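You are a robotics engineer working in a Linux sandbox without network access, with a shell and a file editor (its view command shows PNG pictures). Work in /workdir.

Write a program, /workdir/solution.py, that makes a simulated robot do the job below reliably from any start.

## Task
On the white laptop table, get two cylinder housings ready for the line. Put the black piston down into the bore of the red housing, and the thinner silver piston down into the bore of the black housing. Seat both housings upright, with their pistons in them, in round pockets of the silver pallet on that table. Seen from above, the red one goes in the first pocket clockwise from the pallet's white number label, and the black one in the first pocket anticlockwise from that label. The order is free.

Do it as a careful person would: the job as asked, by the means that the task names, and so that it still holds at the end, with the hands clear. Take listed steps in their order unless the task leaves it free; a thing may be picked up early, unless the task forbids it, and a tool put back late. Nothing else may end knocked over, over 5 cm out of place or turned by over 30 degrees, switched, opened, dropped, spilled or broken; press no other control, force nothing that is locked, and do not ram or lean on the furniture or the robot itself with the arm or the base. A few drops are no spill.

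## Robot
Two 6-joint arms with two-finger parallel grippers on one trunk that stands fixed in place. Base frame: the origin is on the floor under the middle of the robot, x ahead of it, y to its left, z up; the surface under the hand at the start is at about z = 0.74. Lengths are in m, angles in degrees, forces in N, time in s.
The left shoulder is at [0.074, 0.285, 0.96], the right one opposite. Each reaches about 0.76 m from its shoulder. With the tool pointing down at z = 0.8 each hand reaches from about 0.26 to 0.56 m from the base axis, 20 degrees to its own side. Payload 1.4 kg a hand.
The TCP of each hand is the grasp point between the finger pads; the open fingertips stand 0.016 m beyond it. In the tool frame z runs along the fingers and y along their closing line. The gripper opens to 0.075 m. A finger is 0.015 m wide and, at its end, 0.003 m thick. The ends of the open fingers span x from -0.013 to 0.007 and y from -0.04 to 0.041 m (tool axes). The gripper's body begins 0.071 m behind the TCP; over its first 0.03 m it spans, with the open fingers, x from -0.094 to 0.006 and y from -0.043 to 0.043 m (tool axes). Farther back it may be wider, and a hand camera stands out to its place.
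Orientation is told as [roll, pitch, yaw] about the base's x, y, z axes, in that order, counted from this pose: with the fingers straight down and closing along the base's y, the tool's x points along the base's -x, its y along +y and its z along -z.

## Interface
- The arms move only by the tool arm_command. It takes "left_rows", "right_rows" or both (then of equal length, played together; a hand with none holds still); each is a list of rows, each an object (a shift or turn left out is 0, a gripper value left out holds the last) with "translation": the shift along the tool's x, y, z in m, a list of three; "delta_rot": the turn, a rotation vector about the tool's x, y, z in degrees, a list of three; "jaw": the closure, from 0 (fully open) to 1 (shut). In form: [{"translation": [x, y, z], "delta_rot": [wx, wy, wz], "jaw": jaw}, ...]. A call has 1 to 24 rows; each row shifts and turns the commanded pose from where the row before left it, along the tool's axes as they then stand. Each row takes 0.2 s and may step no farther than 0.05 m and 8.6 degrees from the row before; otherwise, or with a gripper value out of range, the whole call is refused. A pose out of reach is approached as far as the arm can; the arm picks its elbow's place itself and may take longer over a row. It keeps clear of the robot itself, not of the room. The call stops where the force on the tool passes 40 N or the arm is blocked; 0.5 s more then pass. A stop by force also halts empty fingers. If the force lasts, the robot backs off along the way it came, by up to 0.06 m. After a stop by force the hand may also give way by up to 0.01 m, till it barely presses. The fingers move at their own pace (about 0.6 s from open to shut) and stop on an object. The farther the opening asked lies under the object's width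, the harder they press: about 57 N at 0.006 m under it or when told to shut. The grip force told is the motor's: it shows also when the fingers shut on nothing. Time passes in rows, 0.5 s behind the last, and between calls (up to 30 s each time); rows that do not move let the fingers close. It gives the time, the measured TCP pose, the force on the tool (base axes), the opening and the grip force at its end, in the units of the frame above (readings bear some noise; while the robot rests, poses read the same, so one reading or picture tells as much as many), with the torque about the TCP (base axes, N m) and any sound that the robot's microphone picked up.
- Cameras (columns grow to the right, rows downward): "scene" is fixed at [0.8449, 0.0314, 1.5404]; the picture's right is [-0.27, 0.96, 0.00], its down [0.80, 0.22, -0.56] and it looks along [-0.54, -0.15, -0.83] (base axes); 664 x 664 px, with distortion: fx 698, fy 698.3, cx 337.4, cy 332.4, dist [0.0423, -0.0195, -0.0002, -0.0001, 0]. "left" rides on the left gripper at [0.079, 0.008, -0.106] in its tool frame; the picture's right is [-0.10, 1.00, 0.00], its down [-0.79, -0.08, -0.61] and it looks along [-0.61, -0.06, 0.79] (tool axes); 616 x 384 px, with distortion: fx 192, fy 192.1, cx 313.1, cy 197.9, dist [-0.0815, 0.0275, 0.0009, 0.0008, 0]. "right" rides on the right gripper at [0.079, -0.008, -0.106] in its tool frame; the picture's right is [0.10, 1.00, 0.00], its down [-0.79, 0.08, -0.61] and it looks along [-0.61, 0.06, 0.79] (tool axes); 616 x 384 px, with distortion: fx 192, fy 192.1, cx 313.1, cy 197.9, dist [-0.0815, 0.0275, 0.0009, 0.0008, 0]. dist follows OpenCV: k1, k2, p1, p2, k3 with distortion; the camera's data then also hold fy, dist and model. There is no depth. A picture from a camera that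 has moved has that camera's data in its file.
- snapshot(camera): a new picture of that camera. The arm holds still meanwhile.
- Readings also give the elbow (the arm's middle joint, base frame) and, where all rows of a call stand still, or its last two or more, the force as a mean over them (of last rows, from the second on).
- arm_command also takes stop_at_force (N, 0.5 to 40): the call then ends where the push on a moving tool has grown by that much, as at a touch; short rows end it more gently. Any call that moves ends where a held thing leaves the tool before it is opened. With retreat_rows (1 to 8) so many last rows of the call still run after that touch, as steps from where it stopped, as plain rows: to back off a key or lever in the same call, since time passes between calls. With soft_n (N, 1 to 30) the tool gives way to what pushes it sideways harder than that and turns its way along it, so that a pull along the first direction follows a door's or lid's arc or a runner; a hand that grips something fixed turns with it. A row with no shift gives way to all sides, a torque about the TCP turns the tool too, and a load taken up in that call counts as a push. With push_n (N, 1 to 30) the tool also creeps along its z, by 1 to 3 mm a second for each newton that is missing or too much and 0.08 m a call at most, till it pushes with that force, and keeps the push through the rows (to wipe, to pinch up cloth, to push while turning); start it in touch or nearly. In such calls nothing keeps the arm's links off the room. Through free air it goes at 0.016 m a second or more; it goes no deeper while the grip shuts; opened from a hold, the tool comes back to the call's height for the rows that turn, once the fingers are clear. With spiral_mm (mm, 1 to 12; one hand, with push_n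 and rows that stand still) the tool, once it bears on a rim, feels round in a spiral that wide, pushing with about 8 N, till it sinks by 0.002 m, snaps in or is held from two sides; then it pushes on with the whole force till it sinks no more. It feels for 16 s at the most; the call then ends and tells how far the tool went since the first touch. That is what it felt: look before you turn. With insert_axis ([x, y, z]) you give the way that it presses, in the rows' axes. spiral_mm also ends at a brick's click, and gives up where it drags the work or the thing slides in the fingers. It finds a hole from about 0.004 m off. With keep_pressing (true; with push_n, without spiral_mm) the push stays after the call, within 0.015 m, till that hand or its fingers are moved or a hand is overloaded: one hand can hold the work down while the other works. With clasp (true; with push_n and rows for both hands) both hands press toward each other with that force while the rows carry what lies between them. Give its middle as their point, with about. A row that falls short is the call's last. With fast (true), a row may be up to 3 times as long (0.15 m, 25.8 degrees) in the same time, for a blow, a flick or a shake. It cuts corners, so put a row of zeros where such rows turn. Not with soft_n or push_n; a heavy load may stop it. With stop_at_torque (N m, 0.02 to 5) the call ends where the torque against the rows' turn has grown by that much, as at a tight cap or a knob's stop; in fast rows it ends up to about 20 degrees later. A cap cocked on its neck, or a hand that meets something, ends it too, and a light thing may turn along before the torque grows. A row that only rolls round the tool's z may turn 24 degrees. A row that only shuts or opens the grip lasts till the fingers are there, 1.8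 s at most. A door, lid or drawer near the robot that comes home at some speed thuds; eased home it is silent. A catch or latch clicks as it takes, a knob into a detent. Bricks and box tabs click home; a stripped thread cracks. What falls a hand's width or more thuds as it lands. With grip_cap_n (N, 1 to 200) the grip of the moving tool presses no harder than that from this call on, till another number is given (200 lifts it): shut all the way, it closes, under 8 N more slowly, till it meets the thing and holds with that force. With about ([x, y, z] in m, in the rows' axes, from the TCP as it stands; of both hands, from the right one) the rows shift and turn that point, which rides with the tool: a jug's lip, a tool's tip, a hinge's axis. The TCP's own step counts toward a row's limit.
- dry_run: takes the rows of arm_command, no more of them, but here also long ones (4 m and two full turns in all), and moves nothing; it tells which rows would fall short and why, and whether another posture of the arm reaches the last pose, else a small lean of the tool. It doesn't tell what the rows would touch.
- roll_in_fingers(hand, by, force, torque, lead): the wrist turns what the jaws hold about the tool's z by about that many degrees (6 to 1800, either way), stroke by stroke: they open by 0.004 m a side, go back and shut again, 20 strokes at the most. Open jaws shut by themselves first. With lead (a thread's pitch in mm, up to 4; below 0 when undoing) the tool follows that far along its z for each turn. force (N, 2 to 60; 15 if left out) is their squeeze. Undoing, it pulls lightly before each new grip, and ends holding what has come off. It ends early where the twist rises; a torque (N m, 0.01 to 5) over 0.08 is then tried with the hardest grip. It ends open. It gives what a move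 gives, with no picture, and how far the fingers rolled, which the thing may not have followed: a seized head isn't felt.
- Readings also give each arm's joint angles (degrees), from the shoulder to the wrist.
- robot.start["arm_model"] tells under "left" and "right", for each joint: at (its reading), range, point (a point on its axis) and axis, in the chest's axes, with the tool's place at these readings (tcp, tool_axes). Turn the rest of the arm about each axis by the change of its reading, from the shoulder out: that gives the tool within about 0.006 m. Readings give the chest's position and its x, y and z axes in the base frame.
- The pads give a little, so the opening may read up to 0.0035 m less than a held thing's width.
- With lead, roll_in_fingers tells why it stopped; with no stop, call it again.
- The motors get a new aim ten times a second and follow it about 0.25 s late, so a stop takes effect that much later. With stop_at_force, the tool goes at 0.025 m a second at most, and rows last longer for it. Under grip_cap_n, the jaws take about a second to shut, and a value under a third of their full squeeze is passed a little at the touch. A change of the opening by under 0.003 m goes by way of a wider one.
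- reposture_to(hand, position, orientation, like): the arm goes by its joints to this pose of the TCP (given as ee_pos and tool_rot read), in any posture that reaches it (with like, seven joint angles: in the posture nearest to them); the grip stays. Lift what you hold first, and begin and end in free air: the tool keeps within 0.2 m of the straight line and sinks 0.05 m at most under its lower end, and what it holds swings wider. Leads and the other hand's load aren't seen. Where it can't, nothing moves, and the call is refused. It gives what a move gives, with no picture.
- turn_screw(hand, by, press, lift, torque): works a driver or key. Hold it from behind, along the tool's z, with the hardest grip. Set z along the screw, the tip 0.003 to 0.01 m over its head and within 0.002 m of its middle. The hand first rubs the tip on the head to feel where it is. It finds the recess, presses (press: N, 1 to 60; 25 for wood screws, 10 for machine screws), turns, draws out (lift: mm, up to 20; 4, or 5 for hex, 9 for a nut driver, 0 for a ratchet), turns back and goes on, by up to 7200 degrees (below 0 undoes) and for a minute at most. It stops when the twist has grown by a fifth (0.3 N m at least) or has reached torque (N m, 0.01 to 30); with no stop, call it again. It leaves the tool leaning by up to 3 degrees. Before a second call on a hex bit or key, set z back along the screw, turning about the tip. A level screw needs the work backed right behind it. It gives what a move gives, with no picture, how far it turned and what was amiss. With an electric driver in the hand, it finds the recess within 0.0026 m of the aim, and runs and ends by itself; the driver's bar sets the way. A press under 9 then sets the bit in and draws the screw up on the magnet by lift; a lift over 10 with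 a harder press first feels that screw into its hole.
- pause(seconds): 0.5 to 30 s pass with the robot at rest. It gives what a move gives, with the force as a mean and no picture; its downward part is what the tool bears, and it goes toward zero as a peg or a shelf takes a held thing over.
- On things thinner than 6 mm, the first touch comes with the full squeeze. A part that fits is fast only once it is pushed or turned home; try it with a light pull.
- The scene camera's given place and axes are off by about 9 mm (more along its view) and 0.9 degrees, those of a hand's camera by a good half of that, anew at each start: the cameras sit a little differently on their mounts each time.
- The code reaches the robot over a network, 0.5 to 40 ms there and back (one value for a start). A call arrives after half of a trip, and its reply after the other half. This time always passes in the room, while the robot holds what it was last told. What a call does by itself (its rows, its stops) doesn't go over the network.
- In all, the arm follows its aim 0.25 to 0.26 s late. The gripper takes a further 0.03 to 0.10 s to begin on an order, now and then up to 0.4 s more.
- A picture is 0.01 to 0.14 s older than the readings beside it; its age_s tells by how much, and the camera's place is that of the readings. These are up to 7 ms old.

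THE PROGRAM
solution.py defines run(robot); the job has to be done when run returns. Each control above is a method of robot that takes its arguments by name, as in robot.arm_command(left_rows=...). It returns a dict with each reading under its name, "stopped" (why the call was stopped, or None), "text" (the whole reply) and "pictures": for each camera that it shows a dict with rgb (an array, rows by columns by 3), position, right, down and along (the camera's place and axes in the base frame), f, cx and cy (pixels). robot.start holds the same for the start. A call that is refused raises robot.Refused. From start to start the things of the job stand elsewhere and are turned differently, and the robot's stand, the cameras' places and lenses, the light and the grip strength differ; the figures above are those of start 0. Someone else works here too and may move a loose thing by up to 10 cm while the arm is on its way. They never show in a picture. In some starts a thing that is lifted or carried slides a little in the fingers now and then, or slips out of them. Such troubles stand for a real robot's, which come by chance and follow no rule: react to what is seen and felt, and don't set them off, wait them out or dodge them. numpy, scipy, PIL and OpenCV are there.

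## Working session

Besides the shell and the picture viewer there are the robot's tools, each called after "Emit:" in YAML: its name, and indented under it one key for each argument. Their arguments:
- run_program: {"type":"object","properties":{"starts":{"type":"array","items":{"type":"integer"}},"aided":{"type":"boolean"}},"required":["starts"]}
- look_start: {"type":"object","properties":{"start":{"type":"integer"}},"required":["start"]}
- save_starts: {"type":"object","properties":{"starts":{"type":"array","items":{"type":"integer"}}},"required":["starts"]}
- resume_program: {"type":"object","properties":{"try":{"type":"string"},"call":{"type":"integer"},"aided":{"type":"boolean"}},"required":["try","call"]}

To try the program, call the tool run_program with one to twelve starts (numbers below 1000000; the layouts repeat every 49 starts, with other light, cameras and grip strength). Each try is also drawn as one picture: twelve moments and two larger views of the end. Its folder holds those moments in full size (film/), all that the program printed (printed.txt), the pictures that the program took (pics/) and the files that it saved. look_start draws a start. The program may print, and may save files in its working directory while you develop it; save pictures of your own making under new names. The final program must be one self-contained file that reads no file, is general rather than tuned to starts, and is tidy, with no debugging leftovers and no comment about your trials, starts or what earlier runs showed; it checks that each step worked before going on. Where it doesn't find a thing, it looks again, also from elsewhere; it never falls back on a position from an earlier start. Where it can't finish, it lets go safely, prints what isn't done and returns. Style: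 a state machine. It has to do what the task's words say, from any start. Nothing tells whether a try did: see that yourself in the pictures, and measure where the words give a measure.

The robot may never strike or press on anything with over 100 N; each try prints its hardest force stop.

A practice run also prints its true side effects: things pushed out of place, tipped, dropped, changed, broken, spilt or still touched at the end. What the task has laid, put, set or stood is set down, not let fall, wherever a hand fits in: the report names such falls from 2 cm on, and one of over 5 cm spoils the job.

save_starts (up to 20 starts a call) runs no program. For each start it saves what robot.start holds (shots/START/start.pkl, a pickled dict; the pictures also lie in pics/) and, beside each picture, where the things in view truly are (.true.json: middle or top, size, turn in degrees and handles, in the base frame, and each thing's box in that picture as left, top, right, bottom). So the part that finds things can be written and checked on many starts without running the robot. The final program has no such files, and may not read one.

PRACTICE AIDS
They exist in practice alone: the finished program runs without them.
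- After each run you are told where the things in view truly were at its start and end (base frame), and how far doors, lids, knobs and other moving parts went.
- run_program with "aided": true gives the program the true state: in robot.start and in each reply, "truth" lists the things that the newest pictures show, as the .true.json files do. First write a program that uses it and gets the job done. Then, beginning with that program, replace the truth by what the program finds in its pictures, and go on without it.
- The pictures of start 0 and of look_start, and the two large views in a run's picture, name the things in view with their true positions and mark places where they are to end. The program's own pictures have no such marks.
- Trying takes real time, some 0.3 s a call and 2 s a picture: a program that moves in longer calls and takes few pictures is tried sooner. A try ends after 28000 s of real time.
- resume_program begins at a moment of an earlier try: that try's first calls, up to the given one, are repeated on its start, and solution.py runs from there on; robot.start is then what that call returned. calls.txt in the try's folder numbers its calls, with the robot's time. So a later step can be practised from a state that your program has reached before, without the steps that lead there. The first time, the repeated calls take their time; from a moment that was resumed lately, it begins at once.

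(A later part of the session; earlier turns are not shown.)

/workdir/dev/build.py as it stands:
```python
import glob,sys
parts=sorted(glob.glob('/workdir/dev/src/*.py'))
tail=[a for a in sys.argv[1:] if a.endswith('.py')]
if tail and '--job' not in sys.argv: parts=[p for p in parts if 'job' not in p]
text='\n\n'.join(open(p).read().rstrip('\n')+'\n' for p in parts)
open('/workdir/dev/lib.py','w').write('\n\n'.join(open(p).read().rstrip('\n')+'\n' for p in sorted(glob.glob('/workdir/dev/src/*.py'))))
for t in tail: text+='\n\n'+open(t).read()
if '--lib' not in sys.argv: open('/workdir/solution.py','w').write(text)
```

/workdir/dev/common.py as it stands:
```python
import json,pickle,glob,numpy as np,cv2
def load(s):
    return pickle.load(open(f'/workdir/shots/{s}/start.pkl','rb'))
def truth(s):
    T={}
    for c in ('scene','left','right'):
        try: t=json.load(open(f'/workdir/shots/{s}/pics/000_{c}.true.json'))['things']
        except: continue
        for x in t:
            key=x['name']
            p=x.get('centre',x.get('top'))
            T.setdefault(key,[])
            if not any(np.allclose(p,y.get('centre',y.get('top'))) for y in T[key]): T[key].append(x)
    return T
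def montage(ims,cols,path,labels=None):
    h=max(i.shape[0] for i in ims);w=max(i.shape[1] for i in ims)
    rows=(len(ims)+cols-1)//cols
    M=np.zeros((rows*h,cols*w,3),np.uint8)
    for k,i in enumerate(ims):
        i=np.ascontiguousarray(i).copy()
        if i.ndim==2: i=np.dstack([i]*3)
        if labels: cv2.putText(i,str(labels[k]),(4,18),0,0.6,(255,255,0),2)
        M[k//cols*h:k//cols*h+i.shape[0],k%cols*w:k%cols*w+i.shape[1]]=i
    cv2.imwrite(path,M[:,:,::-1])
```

```bash
cd /workdir/dev; cat src/70_job.py; cat dbg.py
```

```text
# ---------------------------------------------------------------- the job

JOB = (RED_HOUSING, BLACK_HOUSING, BLACK_PISTON, SILVER_PISTON)
PARKED = np.array([30, -25, 95, 70, 0, 0]) * DEG
CALIBRATION_LOOKS = ((0.27, 0, 0), (0.21, 25, 30), (0.17, 5, -20), (0.24, 35, -30), (0.2, -10, 40), (0.3, 15, 0))   # distance, lean, roll
LOOKOUTS = np.array([[90, -70], [110, 80], [300, 40], [120, 300], [310, 260], [260, -200], [-120, 330]]) * MM      # in the cell's frame
APPROACH = ((60 * MM, 25 * MM), (28 * MM, 8 * MM), (0, 4 * MM))     # stand-off, and how far around to seek the part
HOVER = np.array([0, 20 * MM, 0])
# Where a part's foot is when it has landed well (least and most ahead, most above), and how high at most when it is in.
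LANDED = {"housing": (-16 * MM, 0, 6.5 * MM), "piston": (-11 * MM, -1 * MM, 2.5 * MM)}
DOWN = {"housing": 1.7 * MM, "piston": -4 * MM}
AT_FAR_WALL = 2 * MM
INSPECTIONS = ((20, 0), (40, 0), (20, 45), (20, -45))                # lean, and bearing aside
IN_PLANE = (SWING, WRIST_YAW, ROLL)                                  # the joints that rest during a slide
VISITS_A_PART = {"search": 24, "grip": 8, "recover": 8, None: 16}
MOST_STATES = 600


class Job:
    """The state machine: each state is a method that returns the next state, or None at the end."""

    def __init__(self, robot):
        self.robot, self.world = robot, World()
        self.arms = [Arm(robot, side) for side in ("right", "left")]
        self.scene_pose = None
        self.part = self.grasp = self.hold = self.step = None
        self.visits, self.outlooks = Counter(), Counter()
        self.confirmed, self.given_up = set(), set()
        self.margin = 20 * MM

    def run(self):
        state = self.survey
        for _ in range(MOST_STATES):
            name = state.__name__
            self.visits[name, self.part] += 1
            if self.visits[name, self.part] > VISITS_A_PART.get(name, VISITS_A_PART[None]) and self.part not in self.given_up:
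                state = self.give_up
            try:
                state = state()
            except Interrupted as reason:
                print(f"{name}: {reason}")
                state = self.recover
            if state is None:
                break
        self.finish()

    # ------------------------------------------------------------ means that the states share

    @property
    def planner(self):
        return Planner(self.arm, self.world)

    @property
    def observer(self):
        return Observer(self.arm, self.world)

    @property
    def load(self):
        return np.zeros((0, 4)) if self.hold is None else load_spheres(self.part, self.hold)

    @property
    def held(self):
        return [] if self.hold is None else [(self.part, self.arm.tool @ self.hold)]

    @property
    def detour(self):
        """What it costs to set the part down for a new grip; more with each time."""
        return DETOUR_COST * (1 + self.visits["put_aside", self.part])

    def has_part(self):
        return -4.5 * MM < self.arm.width - 2 * self.part.cylinders[-1][0] < 3 * MM

    def go(self, goal):
        margin = self.margin if self.arm.calibrated else 45 * MM
        postures = self.planner.way(goal, margin, self.load)
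        if postures is None:
            raise Interrupted("no clear way")
        self.arm.travel(postures, 0.6)

    def go_to_see(self, place, distance, lean, roll=0.0, side=0.0):
        """Take the hand's camera to where it sees a place; whether there is such a posture."""
        margin = self.margin if self.arm.calibrated else 45 * MM
        posture = self.planner.viewpoint(place, distance, lean, roll, side, margin, self.load)
        if posture is not None:
            self.go(posture)
        return posture is not None

    def back_off(self):
        """Move the hand a little way up or in toward the shoulder, whichever leaves it more at ease."""
        arm = self.arm
        shifts = grid([0, 12 * MM, 25 * MM], [0, 20 * MM]) @ [-heading(arm.joints[SWING]), Z]
        tools = shifted(arm.tool, shifts[1:])
        arm.move(tools[self.planner.strain(solve_joints(arm.base, tools), arm.width, (self.margin,) * 2, load=self.load).argmin()], in_air=False)

    def park(self):
        self.go(parked(self.arm) + self.arm.offsets[:6])

    def scene_view(self):
        picture = self.robot.snapshot(camera="scene")["pictures"]["scene"]
        return View(picture, camera_pose(picture) if self.scene_pose is None else self.scene_pose)

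    def next_outlook(self, thing, place):
        """One more view in which to seek a thing, each time from somewhere else, with the square to search in it."""
        turn_number = self.outlooks[thing] % (3 + len(LOOKOUTS))
        self.outlooks[thing] += 1
        if turn_number == 2 or (turn_number < 2 and place is None):
            self.park()
            return self.scene_view(), carry(self.world.cell, Cell.work_middle), 0.45
        if turn_number > 2:
            place = carry(self.world.cell, [*LOOKOUTS[turn_number - 3], 0])
        if turn_number > 0:
            self.go_to_see(place, 0.22, 10 * DEG)
        return self.arm.look().without(self.held), place, 0.14

    def slide_tool(self, step):
        return self.step.tool(self.hold, self.planner.entry(self.part), step)

    def press(self, steps, pace):
        """Play steps of the slide; how far ahead of and above its hole the part's foot then is."""
        self.arm.travel([self.arm.posture(self.slide_tool(step)) for step in steps], pace, IN_PLANE, in_air=False)
        return self.step.progress((self.arm.tool @ self.hold)[:3, 3], self.planner.entry(self.part))

    def leave(self, state):
        """Lift the held part well clear of its hole before going on to a state."""
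        above = (self.arm.tool @ self.hold)[2, 3] - self.planner.entry(self.part)[2]
        self.arm.rise(max(30 * MM - above, 5 * MM))
        return state

    def let_go(self, pose):
        """Open the fingers, note where the part is left and lift the hand off it."""
        self.arm.set_opening(OPENING[self.part.kind])
        self.world.parts[self.part], self.hold = pose, None
        self.confirmed.clear()
        self.arm.rise(35 * MM)

    # ------------------------------------------------------------ the states

    def survey(self):
        """Draw both arms back, then find the furniture, the pallet and the parts in the scene camera's picture."""
        for arm in self.arms:
            arm.travel([parked(arm)], 0.8)
        view = self.scene_view()
        fit = search_cell(view)
        if fit.support < 0.28:
            return self.survey
        middle = fit.pose @ frame(Cell.work_middle)
        self.world.cell = levelled(middle, TABLE_Z) @ frame(-Cell.work_middle)
        self.scene_pose = view.pose = levelled(middle, TABLE_Z) @ inverse(middle) @ view.pose
        centre = carry(self.world.cell, Cell.work_middle)
        fit = search_pallet(view, centre, 0.4)
        if fit.support > PALLET_SUPPORT:
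            self.world.move_pallet(fit.pose)
        for part in PARTS:
            discover(view, self.world, part, centre, 0.4)
        return self.choose

    def choose(self):
        """Take up the next part that can be taken: the housings first, the farther pocket before the nearer."""
        world = self.world
        if world.pallet is None:
            return self.find_pallet
        waiting = [part for part in JOB if part not in world.placed | self.given_up
                   and (part.kind == "housing" or world.housing_for[part] in world.placed)]
        for self.part in sorted(waiting, key=lambda part: (part.kind, -length(world.seat(part)[:2, 3] - self.arm.base[:2]))):
            if self.part not in world.parts:
                return self.search if self.arm.calibrated else self.calibrate
            if self.choose_arm():
                return self.approach if self.arm.calibrated else self.calibrate
        if waiting:
            return self.search if self.arm.calibrated else self.calibrate
        for self.part in JOB[::-1]:
            if self.part in world.placed - self.confirmed - self.given_up:
                return self.inspect
        return None

    def choose_arm(self):
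        """Plan the grasp, with the other arm if that does much better; whether there is one."""
        other, = (arm for arm in self.arms if arm is not self.arm)
        self.grasp = self.planner.grasp(self.part, self.detour)
        if self.grasp is None or self.grasp.cost > 4:
            grasp = Planner(other, self.world).grasp(self.part, self.detour)
            if grasp and (self.grasp is None or grasp.cost + 2 < self.grasp.cost):
                self.park()
                self.arm, self.grasp = other, grasp
        return self.grasp is not None

    def calibrate(self):
        """Learn how the camera sits on the hand from the fingers, and the joints' offsets from views of the pallet."""
        arm, pallet, mounted, looks = self.arm, self.world.pallet, False, 0
        arm.set_opening(FULL_OPEN)
        for distance, lean, roll in CALIBRATION_LOOKS:
            if not self.go_to_see(pallet[:3, 3], distance, lean * DEG, roll * DEG):
                continue
            view = arm.look()
            mounted = mounted or arm.find_mount(view)
            fit = search_pallet(view.without(self.world.on_pallet().items()), pallet[:3, 3], 0.06)
            if mounted and fit.support > PALLET_SUPPORT:
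                arm.correct(view, fit, pallet, WHOLE_POSE, PALLET_NOISE)
                looks += 1
            if looks == 3:
                arm.calibrated = True
                return self.choose
        self.outlooks[Pallet] = 2
        return self.find_pallet

    def find_pallet(self):
        """Look once more for the pallet, which is not where it was thought to be."""
        pallet = self.world.pallet
        self.outlooks[Pallet] = max(self.outlooks[Pallet], 1)
        view, centre, half = self.next_outlook(Pallet, None if pallet is None else pallet[:3, 3])
        fit = search_pallet(view, centre, half)
        if fit.support < PALLET_SUPPORT:
            return self.find_pallet
        self.world.move_pallet(fit.pose)
        return self.choose if self.hold is None else self.carry

    def search(self):
        """Look once more for a part that is not where it was thought to be."""
        pose = self.world.parts.get(self.part)
        view, centre, half = self.next_outlook(self.part, None if pose is None else self.part.middle(pose))
        shunned = self.world.false_finds[self.part] if view.eye[2] > 1.4 else ()
        return self.choose if discover(view, self.world, self.part, centre, half, shunned) else self.search

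    def approach(self):
        """Bring the open fingers round the part, looking at it again at each stage."""
        arm, part, parts = self.arm, self.part, self.world.parts
        planned = parts[part]
        self.go(arm.posture(self.grasp.tool(part, planned, APPROACH[0][0])))
        arm.set_opening(OPENING[part.kind])
        for stage, (back, half) in enumerate(APPROACH):
            if stage:
                arm.move(self.grasp.tool(part, parts[part], back))
            view = arm.look()
            if not self.observer.part(view, part, half, anew=stage == 0):
                self.world.false_finds[part].append(part.middle(parts[part]))
                return self.search
            if stage == 0:
                self.observer.neighbours(view, part)
                if not self.planner.still_suits(self.grasp, part, planned):
                    return self.choose
        arm.home_in(self.grasp.tool(part, parts[part]), 2.5 * MM)
        return self.grip

    def grip(self):
        """Close the fingers; their opening tells whether they have the part."""
        arm, part = self.arm, self.part
        arm.set_opening(0)
        if not self.has_part():
            self.world.failed_grips[part].append(self.grasp.axes)
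            arm.set_opening(OPENING[part.kind])
            arm.move(shifted(arm.tool, APPROACH[0][0] * self.grasp.away))
            return self.choose
        self.hold = squared_up(part, inverse(arm.tool) @ self.world.parts.pop(part))
        self.outlooks[part] = 0
        return self.lift

    def lift(self):
        self.arm.move(shifted(self.arm.tool, 50 * MM * self.grasp.away), 0.4)
        self.hold = self.observer.hold(self.arm.look(), self.part, self.hold)
        return self.carry

    def carry(self):
        """Take the part to just over its place, if it can be slid in as it is held."""
        if not self.has_part():
            return self.recover
        self.step = self.planner.onward(self.part, self.hold, self.detour)
        if not isinstance(self.step, Slide):
            return self.put_aside
        self.go(self.arm.posture(self.slide_tool(SLIDES[self.part.kind][0] + HOVER)))
        return self.align

    def align(self):
        """Come down to the start of the slide, looking at the held part and at its hole in the same pictures."""
        arm, part, first = self.arm, self.part, SLIDES[self.part.kind][0]
        for step in (first + HOVER, first):
            before = self.slide_tool(step)
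            arm.home_in(before, 4 * MM)
            if not self.has_part():
                return self.recover
            view = arm.look()
            self.hold = self.observer.hold(view, part, self.hold)
            if not self.observer.pallet(view, self.held):
                return self.leave(self.find_pallet)
            if part.kind == "piston" and not self.observer.housing(view, self.world.housing_for[part], self.held):
                self.world.placed.discard(self.world.housing_for[part])
                return self.leave(self.put_aside)
            change = twist_between(before, self.slide_tool(step))
            if length(change[:3]) > 10 * MM or length(change[3:]) > 7 * DEG:
                return self.leave(self.carry)
        arm.home_in(self.slide_tool(first), 3 * MM)
        arm.nudge(self.hold[:3, 3], self.planner.entry(part), heading(self.step.plane + 90 * DEG))
        return self.land

    def land(self):
        """Lower the tilted part till it bears on the near rim of its hole."""
        least, most, highest = LANDED[self.part.kind]
        for deeper in (0, 3 * MM, 6 * MM):
            ahead, above = self.press([SLIDES[self.part.kind][1] - [0, deeper, 0]], 0.1)
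            if above < highest:
                return self.slide if least < ahead < most or above < highest - 3.5 * MM else self.leave(self.align)
        return self.leave(self.align)

    def slide(self):
        """Slide the part into its hole and set it straight; let go if it has sunk as far as it should."""
        part = self.part
        *sliding, home = SLIDES[part.kind][2:]
        for farther in np.outer([0, 4 * MM, 8 * MM], X):
            ahead, above = self.press(sliding[-1:] + farther if farther.any() else sliding, 0.06)
            if ahead > AT_FAR_WALL or above < DOWN["piston"]:
                break
        _, above = self.press([home + farther], 0.2)
        if not self.has_part():
            return self.recover
        if above > DOWN[part.kind] and (part.kind == "piston" or self.visits["slide", part] % 3):
            return self.leave(self.align)
        self.let_go(self.world.seat(part))
        return self.inspect

    def inspect(self):
        """Look at the part's pocket: the housing must be down in it, and the piston down in the housing."""
        world, part = self.world, self.part
        housing = world.housing_for.get(part, part)
        world.placed.add(part)
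        seating, piston_down = 0, part == housing
        for lean, side in INSPECTIONS:
            self.go_to_see(carry(world.seat(housing), 0.5 * housing.height * Z), 0.15, lean * DEG, side=side * DEG)
            view = self.arm.look()
            if not self.observer.pallet(view):
                return self.find_pallet
            score, elsewhere = self.observer.seating(view, housing)
            seating += score
            if seating > 0.25 and self.observer.housing(view, housing):
                piston_down = piston_down or self.observer.piston_seated(view, part)
                if piston_down:
                    self.confirmed |= {part, housing}
                    return self.choose
            if seating < -0.7:
                break
        astray = part if seating > 0.25 else housing
        print(f"the {astray} is not seated")
        world.placed.discard(astray)
        if astray == housing and elsewhere is not None:
            world.parts[housing] = elsewhere
            return self.choose
        self.part = astray
        return self.search

    def put_aside(self):
        """Set the held part down on the table, where it can be gripped anew."""
        arm, part = self.arm, self.part
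        down = self.planner.set_down(part, self.hold)
        if down is None:
            raise Interrupted("no room on the table")
        tool = down.pose @ inverse(self.hold)
        self.go(arm.posture(shifted(tool, 40 * MM * Z)))
        arm.move(shifted(tool, 20 * MM * Z))
        arm.move(shifted(tool, -5 * MM * Z), 0.12, in_air=False)
        axis = Z if tilt_of(down.pose) < 45 * DEG else down.pose[:3, 2]
        self.let_go(part.resting(part.middle(down.pose), axis, TABLE_Z))
        return self.choose

    def recover(self):
        """After a move that ended early: see whether the part is still held, draw back and keep farther off things."""
        arm, part = self.arm, self.part
        if self.world.cell is None:
            return self.survey
        arm.play([{}, {}])
        if self.hold is not None and not self.has_part():
            print(f"the {part} has slipped out")
            place = part.middle(arm.tool @ self.hold)
            self.let_go(part.resting(place, Z, self.world.floor_at(place) or TABLE_Z))
            return self.search
        self.margin = min(self.margin + 5 * MM, 35 * MM)
        if self.hold is None and self.grasp:
            self.world.failed_grips[part].append(self.grasp.axes)
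        self.back_off()
        return self.choose if self.hold is None else self.carry

    def give_up(self):
        """Leave the part, on the table if it is in the hand, and go on with the others."""
        self.given_up.add(self.part)
        if self.world.pallet is None or self.part is None:
            return None
        return self.choose if self.hold is None else self.put_aside

    def finish(self):
        """Let go of what is still held, draw the arm back and say what is not done."""
        for action in [self.put_aside] * (self.hold is not None) + [self.park] * (self.world.cell is not None):
            try:
                action()
            except Interrupted as reason:
                print(f"{action.__name__}: {reason}")
        for part in JOB:
            if part not in self.world.placed:
                print(f"Not done: the {part} is not in its place.")
        if self.world.placed.issuperset(JOB):
            print("Done: both housings are in their pockets, each with its piston.")


def parked(arm):
    return PARKED * [np.sign(arm.shoulder[1]), 1, 1, 1, 1, 1]


def run(robot):
    Job(robot).run()
# ---- debugging tail
import pickle, time
np.set_printoptions(precision=1, suppress=True, linewidth=200)
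LOG, TEXT, CUR = [], open('log.txt', 'w'), dict(t=0, truth=None, job=None, state='')
def say(*a): print(*a, file=TEXT, flush=True)
def truth_of(p):
    ts = CUR['truth'] or []
    get = lambda n: [t for t in ts if t['name'].startswith(n)]
    c = get({'black housing': 'small-bore housing', 'black piston': 'large piston', 'silver piston': 'small piston'}.get(str(p), 'large-bore housing'))
    k = get('fourth pocket' if p in (RED_HOUSING, BLACK_PISTON) else 'second pocket')
    if not c or not k: return ''
    t = min(c, key=lambda t: length(np.subtract(t['centre'], k[0]['top'])))
    return f"TRUE {(np.subtract(t['centre'], k[0]['top']) / MM).round()} t{t['tilt']}"
def keep(view, kind, **more):
    J = CUR['job']
    LOG.append(dict(k='look', n=sum(e['k'] == 'look' for e in LOG), kind=kind, state=CUR['state'], part=str(J.part), rgb=view.rgb.astype(np.uint8), t=CUR['t'],
                    view={k: x for k, x in vars(view).items() if k not in ('rgb', 'light', 'smoothed')}, parts={str(p): x for p, x in J.world.parts.items()},
                    pallet=J.world.pallet, cell=J.world.cell, hold=J.hold, truth=CUR['truth'], placed=[str(p) for p in J.world.placed], **more))
    say('    look', LOG[-1]['n'], kind)
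class Spy:
    def __init__(s, robot): s.r = robot; s.start = robot.start; s.Refused = robot.Refused; s.calls = 0
    def __getattr__(s, name):
        def call(**k):
            r = getattr(s.r, name)(**k); s.calls += 1
            CUR['t'] = r.get('time_s', CUR['t']); CUR['truth'] = r.get('truth', CUR['truth']); CUR['reply'] = r
            if name == 'arm_command':
                side = 'left' if 'left_rows' in k else 'right'
                LOG.append(dict(k='cmd', call=s.calls, state=CUR['state'], rows=len(k[side + '_rows']), t=CUR['t'], f=r[side + '_contact_force'], pos=r[side + '_ee_pos'], w=r[side + '_width']))
                if r['stopped'] or 'out of reach' in r['text'] or 'sound' in r['text']: say('    STOP/SOUND', r['stopped'], [l for l in r['text'].split('\n') if 'reach' in l or 'sound' in l], r[side + '_contact_force'])
            return r
        return call
def wrap(cls, name, after=None, before=None):
    f = getattr(cls, name)
    def g(self, *a, **k):
        b = before and before(self, *a, **k)
        r = f(self, *a, **k)
        if after: after(r, b, self, *a, **k)
        return r
    g.__name__ = name; setattr(cls, name, g)
wrap(Arm, 'look', lambda v, b, A: keep(v, A.side, read=A.read, width=A.width, mount=A.mount, offsets=A.offsets, tool=A.tool, doubt=A.doubt.copy(), shoulder=A.shoulder))
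wrap(Job, 'scene_view', lambda v, b, J: keep(v, 'scene'))
def state_before(J, name):
    CUR['state'] = name; say(f"{CUR['t']:6.1f} c{J.robot.calls} {name} {J.part} {J.arm.side[0]} w{J.arm.width/MM:.1f} q{(J.arm.read/DEG).round()} cpu{time.process_time():.0f}")
    if name == 'approach':
        T = J.grasp.tool(J.part, J.world.parts[J.part]); ax = J.world.parts[J.part][:3, 2]
        say(f'    grasp cost {J.grasp.cost:.1f} lean {lean_of(ax@T[:3,:3])/DEG:.0f} skew {np.arcsin(ax@T[:3,1])/DEG:.0f} bite {J.grasp.bite/MM:.0f} away {J.grasp.away} at {J.world.parts[J.part][:3,3]/MM} tilt {tilt_of(J.world.parts[J.part])/DEG:.0f}')
    if name == 'grip': say('    grasp error (tool)', (J.arm.tool[:3, 3] - J.grasp.tool(J.part, J.world.parts[J.part])[:3, 3]) @ J.arm.tool[:3, :3] / MM)
    if name == 'land': say(f'    slide cost {J.step.cost:.1f} tilt {J.step.tilt/DEG:.0f} off', off(J), 'droop', J.arm.droop / DEG)
def off(J):
    u = heading(J.step.plane); return np.array([u, np.cross(Z, u), Z]) @ ((J.arm.tool @ J.hold)[:3, 3] - J.planner.entry(J.part)) / MM
for n in 'survey choose calibrate find_pallet search approach grip lift carry align land slide inspect put_aside recover give_up finish'.split():
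    wrap(Job, n, before=functools.partial(state_before, name=n))
wrap(Job, 'press', lambda r, b, J, *a: say('    pressed to', off(J), CUR['reply'][J.arm.side + '_contact_force']))
wrap(Arm, 'nudge', None, lambda A, *a: say('    before nudge', off(CUR['job'])))
wrap(Arm, 'find_mount', lambda r, b, A, v: say('    mount', r, A.mount[:3, 3] / MM))
wrap(Arm, 'correct', lambda r, b, A, v, fit, truth, known, noise: say(f'    correct sup {fit.support:.2f} ev {fit.evidence:.0f} dev', (twist_between(fit.pose, truth) * np.r_[[1e3] * 3, [57.3] * 3])[known], 'offs', A.offsets * np.r_[[57.3] * 6, 1e3, 1e3]))
wrap(Observer, 'pallet', lambda r, b, O, *a: say('    pallet', r, 'moved', (twist_between(b, O.world.pallet) * np.r_[[1e3] * 3, [57.3] * 3])[[0, 1, 5]]), lambda O, *a: O.world.pallet)
wrap(Observer, 'part', lambda r, b, O, v, p, *a, **k: say('    part', r, 'moved', (O.world.parts[p][:3, 3] - b[:3, 3]) / MM, f'tilt {tilt_of(O.world.parts[p])/DEG:.0f}'), lambda O, v, p, *a, **k: O.world.parts[p])
wrap(Observer, 'hold', lambda r, b, O, v, p, h: say('    hold', r[:3, 3] / MM, f'lean {lean_of(r[:3,2])/DEG:.1f} change', (r[:3, 3] - h[:3, 3]) / MM, f'{(lean_of(r[:3,2])-lean_of(h[:3,2]))/DEG:.1f}', 'KEPT' if r is h else '', f'est {((O.arm.tool@r@frame(.5*p.height*Z))[:3,3]-O.world.seat(O.world.housing_for.get(p,p))[:3,3])/MM} t{tilt_of(O.arm.tool@r)/DEG:.0f}' if CUR['state'] == 'align' else '', truth_of(p) if CUR['state'] == 'align' else ''))
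wrap(Observer, 'seating', lambda r, b, O, v, p: say(f'    seating {r[0]:.2f}', truth_of(p)))
wrap(Observer, 'housing', lambda r, b, O, v, p, *a: say('    housing', r, (O.world.parts[p][:3, 3] - O.world.seat(p)[:3, 3]) / MM, f'tilt {tilt_of(O.world.parts[p])/DEG:.1f}'))
wrap(Observer, 'piston_seated', lambda r, b, O, v, p: say('    piston', r, CUR['shift'], truth_of(p)))
def spy_fn(name, after):
    f = globals()[name]
    def g(*a, **k):
        r = f(*a, **k); after(r, *a, **k); return r
    globals()[name] = g
spy_fn('best_shift', lambda r, v, sh, g, s: isinstance(sh, RodEnd) and CUR.update(shift=((r[0][:3, 3] - g[:3, 3]) / MM, round(float(r[1]), 1))))
spy_fn('fit_part', lambda r, v, p, g, *a, **k: CUR['state'] not in ('survey', 'search') and say(f'      fit {p} x{len(g)}', r and f'sup {r.support:.2f} seen {r.seen:.2f} ev {r.evidence:.0f} z {r.pose[2,3]/MM:.1f} tilt {tilt_of(r.pose)/DEG:.1f}'))
spy_fn('discover', lambda r, v, W, p, *a: say('    discover', p, r, r and W.parts[p][:3, 3] / MM, r and round(tilt_of(W.parts[p]) / DEG)))
spy_fn('search_pallet', lambda r, *a: say(f'    search_pallet {r.support:.2f}', r.pose[:3, 3] / MM, round(bearing(r.pose[:3, 0]) / DEG)))
def run(robot):
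    J = CUR['job'] = Job(Spy(robot))
    try: J.run()
    except Exception:
        import traceback; say(traceback.format_exc()); raise
    finally: pickle.dump(LOG, open('log.pkl', 'wb'))
```

Emit:
run_program:
  starts: [101,107]

```text
start 101: the program ran to its end; ended at 262 s after 153 calls; force stops 0; side effects: none; picture: runs/016_start101/film.png
truly, at the start (base frame, m): large piston middle [0.722, -0.152, 0.752], turned -23.0 degrees; housing red top [0.643, -0.247, 0.743], turned -109.0 degrees; small piston middle [0.559, -0.354, 0.752], turned 131.0 degrees; housing black top [0.545, -0.301, 0.743], turned 37.0 degrees; large-bore housing middle [0.643, -0.247, 0.752], turned -119.0 degrees; fourth pocket of pallet 04 top [0.451, 0.04, 0.777], turned 78.0 degrees; small-bore housing middle [0.545, -0.301, 0.752], turned 131.0 degrees; second pocket of pallet 04 top [0.342, 0.063, 0.777], turned 78.0 degrees; network plug tab middle [0.344, -0.25, 0.765], turned to -0.0 degrees (shut 0.0, open 18.0); network plug middle [0.344, -0.25, 0.754], turned -137.0 degrees; carrier pallet middle [0.389, 0.018, 0.76], turned 78.0 degrees; laptop middle [0.228, -0.413, 0.752], turned -137.0 degrees; large-bore housing middle [0.516, -0.375, 0.752], turned 135.0 degrees; laptop lid middle [0.358, -0.553, 0.869], turned to 125.1 degrees (shut 0.0, open 135.0); network lead middle [0.514, -0.081, 0.745]
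truly, at the end (base frame, m): large piston middle [0.452, 0.041, 0.792], turned 6.0 degrees; housing red top [0.452, 0.041, 0.78], turned -67.0 degrees; small piston middle [0.343, 0.065, 0.792], turned -166.0 degrees; housing black top [0.343, 0.065, 0.78], turned 86.0 degrees; large-bore housing middle [0.452, 0.041, 0.789], turned -77.0 degrees; fourth pocket of pallet 04 top [0.451, 0.041, 0.777], turned 77.0 degrees; small-bore housing middle [0.343, 0.065, 0.789], turned -180.0 degrees; second pocket of pallet 04 top [0.343, 0.065, 0.777], turned 77.0 degrees; laptop lid middle [0.358, -0.553, 0.869], turned to 125.1 degrees (shut 0.0, open 135.0); laptop middle [0.228, -0.413, 0.752], turned -137.0 degrees; network plug tab middle [0.344, -0.25, 0.765], turned to -0.0 degrees (shut 0.0, open 18.0); network plug middle [0.344, -0.25, 0.754], turned -137.0 degrees
truly, parts that move: network plug tab turns from 0 (shut) to 18 (open) degrees: -0 at the start, -0 to -0 on the way, -0 at the end; laptop lid turns from 0 (shut) to 135 (open) degrees: 125.1 at the start, 125.1 to 125.1 on the way, 125.1 at the end; air pressure knob turns from 0 (shut) to 240 (open) degrees: 180 at the start, 180 to 180 on the way, 180 at the end; pressure needle turns from 0 (shut) to 240 (open) degrees: 180.1 at the start, 180.1 to 180.1 on the way, 180.1 at the end
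Done: both housings are in their pockets, each with its piston.

start 107: the program ran to its end; ended at 411 s after 181 calls; force stops 0; side effects: none; picture: runs/016_start107/film.png
truly, at the start (base frame, m): large piston middle [0.61, -0.204, 0.752], turned 57.0 degrees; housing red top [0.588, -0.293, 0.743], turned 112.0 degrees; small piston middle [0.51, -0.245, 0.752], turned -127.0 degrees; housing black top [0.357, -0.058, 0.743], turned -12.0 degrees; large-bore housing middle [0.588, -0.293, 0.752], turned 102.0 degrees; fourth pocket of pallet 04 top [0.293, 0.047, 0.777], turned 138.0 degrees; small-bore housing middle [0.357, -0.058, 0.752], turned 82.0 degrees; second pocket of pallet 04 top [0.219, -0.035, 0.777], turned 138.0 degrees; carrier pallet middle [0.281, -0.018, 0.76], turned 138.0 degrees; network plug tab middle [0.344, -0.25, 0.765], turned to -0.0 degrees (shut 0.0, open 18.0); network plug middle [0.344, -0.25, 0.754], turned -137.0 degrees; laptop middle [0.228, -0.413, 0.752], turned -137.0 degrees; laptop lid middle [0.358, -0.553, 0.869], turned to 125.1 degrees (shut 0.0, open 135.0); network lead middle [0.514, -0.081, 0.745]; large-bore housing middle [0.516, -0.375, 0.752], turned 135.0 degrees
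truly, at the end (base frame, m): large piston middle [0.294, 0.046, 0.792], turned 95.0 degrees; housing red top [0.293, 0.046, 0.78], turned 169.0 degrees; small piston middle [0.51, -0.245, 0.752], turned -127.0 degrees; housing black top [0.357, -0.058, 0.743], turned -12.0 degrees; large-bore housing middle [0.293, 0.046, 0.789], turned 159.0 degrees; fourth pocket of pallet 04 top [0.293, 0.047, 0.777], turned 138.0 degrees; small-bore housing middle [0.357, -0.058, 0.752], turned 82.0 degrees; second pocket of pallet 04 top [0.219, -0.035, 0.777], turned 138.0 degrees; laptop lid middle [0.358, -0.553, 0.869], turned to 125.1 degrees (shut 0.0, open 135.0); laptop middle [0.228, -0.413, 0.752], turned -137.0 degrees; network plug tab middle [0.344, -0.25, 0.765], turned to -0.0 degrees (shut 0.0, open 18.0); network plug middle [0.344, -0.25, 0.754], turned -137.0 degrees; large-bore housing middle [0.516, -0.375, 0.752], turned 135.0 degrees
truly, parts that move: network plug tab turns from 0 (shut) to 18 (open) degrees: -0 at the start, -0 to -0 on the way, -0 at the end; laptop lid turns from 0 (shut) to 135 (open) degrees: 125.1 at the start, 125.1 to 125.1 on the way, 125.1 at the end; air pressure knob turns from 0 (shut) to 240 (open) degrees: 180 at the start, 180 to 180 on the way, 180 at the end
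Not done: the black housing is not in its place.
Not done: the silver piston is not in its place.
```

```bash
cd /workdir/dev; cat u3.py; cat g2.py; cat pl.py; cat viz.py; cat ed.py
```

```text
from viz import *
from PIL import Image
import glob,re
ims=[]
for run in ('014_start12','014_start1','014_start2','014_start0','014_start35'):
    L=looks(run);sc=L[0];v=view_of(sc)
    e1=L[1];cell=e1['cell']
    fit=search_cell(v);m=fit.pose@frame(Cell.work_middle);v.pose=levelled(m,TABLE_Z)@inverse(m)@v.pose
    for f in sorted(glob.glob(f'/workdir/runs/{run}/film/*.png')):
        t=int(re.search(r'_(\d+)s',f).group(1))
        c=[e for e in L if abs(e['t']-t)<.7 and e['kind']!='scene']
        if not c: continue
        e=c[0];A,W,_=restore(e);img=np.array(Image.open(f).convert('RGB'));k=img.shape[0]/664
        links=link_frames(A.base,A.joints);T=A.tool
        cpx=v.project(carry(T,[0,0,-.1]))
        if min(cpx.min(),(664-cpx).min())<70: continue
        h=v.scale(T[:3,3])*.16;z=420/(2*h)
        im=cv2.warpAffine(img,np.float32([[z/k,0,-(cpx[0]-h)*z],[0,z/k,-(cpx[1]-h)*z]]),(420,420),flags=cv2.INTER_CUBIC)
        im=(255*(im/255)**.6).astype(np.uint8).copy()
        fingers = [(FINGER_SPHERES + [0, A.width / 2, 0, 0]) * [1, side, 1, 1] for side in (-1, 1)]
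        camera = np.r_[carry(A.mount, CAMERA_SPHERE[:3]), CAMERA_SPHERE[3]]
        forearm = [(x, 0, FOREARM[2], 0.04) for x in np.linspace(0, FOREARM[0], 5)]
        wrist = [(0, 0, 0, 0.042)] + [(WRIST_LINK, 0, z, 0.036) for z in (0, 0.03, 0.058)]
        mask=np.zeros((420,420),np.uint8)
        for (o,ax),sp in ((links[-1],np.vstack([*fingers,HAND_SPHERES,camera])),(links[2],np.array(forearm)),(links[3],np.array(wrist))):
            for s in sp:
                p=o+ax@s[:3];u=(v.project(p)-cpx+h)*z;cv2.circle(mask,tuple(u.astype(int)),int(s[3]*v.focal[0]/((p-v.eye)@v.pose[:3,2])*z),255,-1)
        cs,_=cv2.findContours(mask,cv2.RETR_LIST,cv2.CHAIN_APPROX_NONE);cv2.drawContours(im,cs,-1,(255,255,0),1)
        side=abs(unit(v.eye-T[:3,3])@T[:3,1])
        ims.append((side,im));print(run,t,round(side,2))
ims.sort(key=lambda x:-x[0]);ims=[x[1] for x in ims[:3]]
Image.fromarray(np.hstack(ims)).save('/tmp/a.png')
from pl import *
from scipy.spatial.transform import Rotation as Ro
def gaps(P,post,opening,without):
    A=P.arm;links=link_frames(A.base,post)
    fingers = [(FINGER_SPHERES + [0, opening / 2, 0, 0]) * [1, side, 1, 1] for side in (-1, 1)]
    camera = np.r_[carry(A.mount, CAMERA_SPHERE[:3]), CAMERA_SPHERE[3]]
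    forearm = [(x, 0, FOREARM[2], 0.04) for x in np.linspace(0, FOREARM[0], 5)]
    wrist = [(0, 0, 0, 0.042)] + [(WRIST_LINK, 0, z, 0.036) for z in (0, 0.03, 0.058)]
    groups={'fing':(links[-1],np.vstack(fingers)),'body':(links[-1],HAND_SPHERES[:16]),'motor':(links[-1],HAND_SPHERES[16:]),'cam':(links[-1],camera[None]),'fore':(links[2],np.array(forearm)),'wrist':(links[3],np.array(wrist))}
    out={}
    for k,((o,ax),sp) in groups.items():
        c=o[:,None]+sp[:,:3]@ax.swapaxes(1,2)
        out[k]=np.array([(s.distance(c)-sp[:,3]).min(1) for s in [TABLE,*P.world.obstacles(without)]])
    return out
if __name__=='__main__':
  Rs=Ro.random(600000,random_state=0).as_matrix();Rs=Rs[Rs[:,2,2]<-.05]
  for s in (5,17,38,42,43,47):
    W=world_of(s);R=Fake(s);A=Arm(R,'left' if s==38 else 'right');P=Planner(A,W)
    for p in (RED_HOUSING,BLACK_HOUSING,BLACK_PISTON): W.parts[p]=W.seat(p)
    part=SILVER_PISTON;pose=W.parts[part]
    T=Grasp(0,Rs,4*MM,Z).tool(part,pose);q=solve_joints(A.base,T);ok=A.room(q)>0;q=q[ok];T=T[ok]
    if not len(q): print(s,'unreachable');continue
    G=gaps(P,q,.02,[part]);m=np.min([g.min(0)+(.006 if k=='fing' else 0) for k,g in G.items()],0);sk=np.abs(np.arcsin(T[:,2,1]))/DEG
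    print(s,len(q))
    for lim in (8,15,25,35,45,60):
        i=np.argmax(np.where(sk<lim,m,-9));z=T[i,:3,2]@W.cell[:3,:3];x=T[i,:3,0]@W.cell[:3,:3]
        print('  skew<',lim,f'{sk[i]:.0f} gap {m[i]/MM:.0f} tilt {np.arccos(-z[2])/DEG:.0f} toward {bearing(z)/DEG:.0f} x',x.round(1),'q',(q[i]/DEG).round(),{k:(int(g[:,i].argmin()),int(g[:,i].min()/MM)) for k,g in G.items() if g[:,i].min()<m[i]+.008})
from d4 import *
class Fake:
    Refused=Exception
    def __init__(s,k): s.start=load(k)
def world_of(s):
    cam,cell,pal=C[s];T=truth(s);W=World();W.cell=shifted(room(T),.74*Z) if 'laptop lid' in T else cell
    if 'carrier pallet' in T: t=T['carrier pallet'][0];W.pallet=frame([*t['centre'][:2],.781],turn(t['yaw']*DEG*Z))
    else: W.pallet=levelled(pal,.781)
    v=View(load(s)['pictures']['scene'],cam)
    for p,t in true_parts(T).items():
        ax=Z
        if t['tilt']>8:
            f=search_part(v,p,np.array(t['centre']),.03,TABLE_Z,lambda p:True);ax=f.pose[:3,2]
        W.parts[p]=p.resting(t['centre'],ax,TABLE_Z)
    return W
def plan_all(s):
    W=world_of(s);R=Fake(s);arms=[Arm(R,'right'),Arm(R,'left')];o=f'{s:2d}';t0=time.time()
    base=arms[s==38].base;order=sorted((RED_HOUSING,BLACK_HOUSING),key=lambda p:-length((W.seat(p)[:3,3]-base)[:2]))+[BLACK_PISTON,SILVER_PISTON]
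    for p in order:
        for A in (arms[::-1] if s==38 else arms):
            P=Planner(A,W);g=P.grasp(p)
            if g: break
        o+=f" |{p.colour[0]}{p.kind[0]}{'L' if A.side=='left' else ''} "
        if not g: o+='NONE'
        else:
            pose=W.parts[p];T=g.tool(p,pose);H=squared_up(p,inverse(T)@pose);sl=P.slide(p,H);q=solve_joints(A.base,T)/DEG
            sk=np.arcsin(T[:3,1]@pose[:3,2])/DEG
            o+=f"c{g.cost:.1f} l{lean_of(H[:3,2])/DEG:.0f}"+(f" y{q[4]:.0f},{q[5]:.0f}" if abs(q[4])+abs(q[5])>30 else '')+(f" sk{sk:.0f}" if abs(sk)>3 else '')+(' b' if g.bite<.004 else '')
            if sl and sl.cost<DETOUR_COST+1: o+=(f" t{sl.tilt/DEG:.0f}" if round(sl.tilt/DEG) not in(8,20) else '')+(f" s{(sl.spin-sl.plane)/DEG:.0f}" if abs(sl.spin-sl.plane)>.1 else '')
            else: d=P.set_down(p,H);o+=f" DOWN t{tilt_of(d.pose)/DEG:.0f}"
        W.parts[p]=W.seat(p)
    print(o,f'{time.time()-t0:.0f}s',flush=True)
if __name__=='__main__':
    for s in (range(int(sys.argv[1]),49,2) if len(sys.argv)==2 else map(int,sys.argv[2:])): plan_all(s)
from lib import *
from common import montage,load,truth
import pickle
np.set_printoptions(precision=2,suppress=True,linewidth=200)
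def show(view,items,size=300,pad=8,gain=None,box=None):
    U=[];W=[]
    for shape,pose in items:
        e=shape.outline(carry(inverse(pose),view.eye));P,uv,n=in_picture(view,e,pose)
        off,st=nearest_steps(view.light@shape.channel,uv,n,e[:,9],1.5)
        U.append(uv);W.append(np.where(view.shows(uv),st**2/(st**2+shape.faint**2)/(1+(off/.375)**2),-1))
    uv=np.vstack(U);w=np.concatenate(W)
    c=(uv.min(0)+uv.max(0))/2;h=(uv.max(0)-uv.min(0)).max()/2+pad
    if box: c,h=np.array(box[:2]),box[2]
    z=size/(2*h);lo=c-h
    im=cv2.warpAffine(view.rgb,np.float32([[z,0,-lo[0]*z],[0,z,-lo[1]*z]]),(size,size),flags=cv2.INTER_CUBIC).clip(0,255)
    im=(255*(im/255)**.6 if gain is None else np.clip(150+(im/(np.median(im.reshape(-1,3),0)+1)-1)*150*gain,0,255)).astype(np.uint8)
    for a,k in zip(uv,w): cv2.circle(im,tuple(((a-lo)*z*8).clip(-1e5,1e5).astype(int)),8,(0,255,0) if k>.3 else (255,0,0) if k>=0 else (0,0,255),-1,cv2.LINE_AA,3)
    return im

def view_of(e):
    v=View.__new__(View);vars(v).update(e['view']);v.rgb=e['rgb'].astype(np.float32);v.light=(v.rgb/255)**GAMMA;v.smoothed=functools.cache(lambda c:cv2.GaussianBlur(v.rgb@np.float32(c),(0,0),.8));return v
def log(run): return pickle.load(open(f'/workdir/runs/{run}/log.pkl','rb'))
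NAMED={str(p):p for p in PARTS}
def looks(run): return [e for e in log(run) if e['k']=='look']
def tr(e,name,k=0):
    t=[t for t in e['truth'] if t['name']==name]
    return t[k] if len(t)>k else None
def restore(e):
    A=Arm.__new__(Arm);A.side=e['kind'];A.read=e['read'];A.width=e['width'];A.mount=e['mount'];A.offsets=e['offsets'].copy();A.doubt=e['doubt'].copy();A.shoulder=e['shoulder']
    W=World();W.cell=e['cell'];W.pallet=e['pallet'];W.parts={NAMED[k]:v for k,v in e['parts'].items()};W.placed={NAMED[k] for k in e['placed']}
    return A,W,view_of(e)
def true_part(e,part):
    ts=e['truth'] or []
    name={'black housing':'small-bore housing','black piston':'large piston','silver piston':'small piston'}.get(str(part),'large-bore housing')
    c=[t for t in ts if t['name']==name]
    if name=='large-bore housing':
        r=tr(e,'housing red')
        if r is None: return None if part==RED_HOUSING or len(c)!=1 else c[0]
        near=[t for t in c if length(np.subtract(t['centre'],r['top']))<.02]
        c=near if part==RED_HOUSING else [t for t in c if t not in near]
    return c[0] if c else None
def sub(f,a,b,n=1):
    f='/workdir/dev/'+(f if '/' in f or not f[0].isdigit() else 'src/'+f)
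    s=open(f).read(); assert s.count(a)>=1,(f,a); open(f,'w').write(s.replace(a,b) if n==0 else s.replace(a,b,n))
def block(f,start,end,new):
    g='/workdir/dev/'+(f if not f[0].isdigit() else 'src/'+f)
    s=open(g).read(); i=s.index(start); j=s.index(end,i+1) if end else len(s); open(g,'w').write(s[:i]+new+s[j:])
```

```bash
cd /workdir; cat runs/016_start107/printed.txt; ls runs/016_start107/pics | head -80; cat runs/016_start107/calls.txt | tail -5
```

```text
Not done: the black housing is not in its place.
Not done: the silver piston is not in its place.
000_left.json
000_left.png
000_right.json
000_right.png
000_scene.json
000_scene.png
004_scene.json
004_scene.png
011_right.json
011_right.png
013_right.json
013_right.png
016_right.json
016_right.png
022_right.json
022_right.png
025_right.json
025_right.png
027_right.json
027_right.png
033_right.json
033_right.png
037_right.json
037_right.png
039_right.json
039_right.png
050_right.json
050_right.png
055_right.json
055_right.png
057_right.json
057_right.png
060_right.json
060_right.png
061_right.json
061_right.png
064_right.json
064_right.png
069_right.json
069_right.png
071_right.json
071_right.png
073_right.json
073_right.png
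077_scene.json
077_scene.png
080_right.json
080_right.png
082_right.json
082_right.png
087_right.json
087_right.png
089_right.json
089_right.png
091_right.json
091_right.png
094_right.json
094_right.png
098_right.json
098_right.png
101_right.json
101_right.png
103_right.json
103_right.png
108_right.json
108_right.png
111_right.json
111_right.png
113_right.json
113_right.png
122_right.json
122_right.png
124_right.json
124_right.png
129_right.json
129_right.png
131_right.json
131_right.png
133_right.json
133_right.png
177 394.3 s snapshot
178 403.9 s arm_command
179 404.0 s snapshot
180 410.2 s arm_command
181 410.9 s arm_command
```

View /workdir/runs/016_start107/film.png

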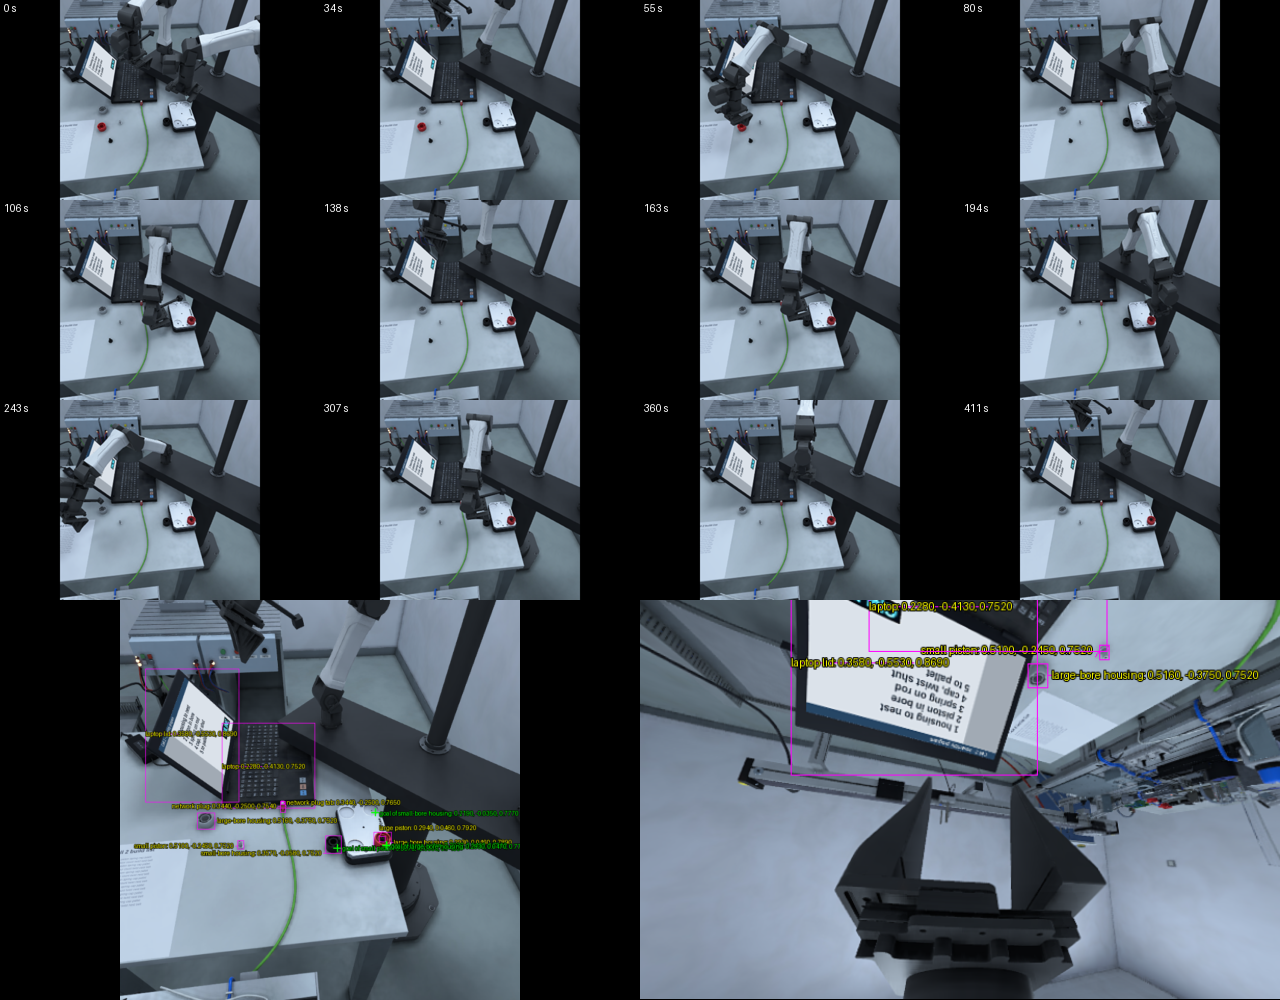

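```bash
cd /workdir/dev; python build.py dbg.py --job; cat brief.sh slides.sh moves.py
```

```text
#!/bin/bash
# brief.sh run [from] [to] : states and outcomes only
grep -v -E "^    (look|correct|pallet True|mount|search_pallet)|^      fit" /workdir/runs/$1/log.txt | sed -n "${2:-1},${3:-400}p" | sed -E 's/ cpu[0-9]+//; s/ +/ /g' | cut -c1-130
#!/bin/bash
# one line per insertion
for r in "$@"; do echo "== $r"; awk '
/^ *[0-9.]+ c[0-9]+ land/ {if(l)print l; l=$4" "substr($5,1,1)" e"; s=$0; sub(/.*q\[/,"",s); split(s,q," "); l=l q[3]}
/slide cost/ {s=$0; sub(/.*tilt/,"t",s); sub(/droop.*/,"",s); sub(/off/,"",s); l=l" "s}
/pressed to/ {s=$0; sub(/.*pressed to /,"",s); sub(/\] \[.*/,"]",s); l=l">"s}
/^    seating/ {if(l){s=$0; sub(/ *seating/," S",s); l=l s}}
/^    piston/ {if(l){s=$0; sub(/ *piston/," P",s); gsub(/array|TRUE.*/,"",s); l=l s}}
/^ *[0-9.]+ c[0-9]+ (choose|align)/ {if(l)print l; l=""}
END{if(l)print l}' /workdir/runs/$r/log.txt | sed -E 's/ +/ /g; s/\[ /[/g; s/ \]/]/g; s/TRUE //g; s/\. / /g; s/\.\]/]/g'; done
from viz import *
import sys
for run in sys.argv[1:]:
    last={}
    print(run)
    prev=None
    for e in looks(run):
        items={'pallet':tr(e,'carrier pallet'),**{str(p):true_part(e,p) for p in PARTS}}
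        for k,t in items.items():
            if not t: continue
            c=np.array(t['centre'])
            if k in last and k!=e['part'] and length(c-last[k][0])>.0035 or k in last and k==e['part'] and e['state'] in('approach','search') and length(c-last[k][0])>.0035 and last[k][3] in('approach','search','survey','calibrate','inspect','find_pallet'):
                print(f"  {k} moved {((c-last[k][0])/MM).round()} tilt {t['tilt']} between look {last[k][1]} ({last[k][3]} t{last[k][2]:.0f}) and {e['n']} ({e['state']} {e['part']} t{e['t']:.0f})")
            if not(k==e['part'] and e['hold'] is not None): last[k]=(c,e['n'],e['t'],e['state'])
            else: last.pop(k,None)
```

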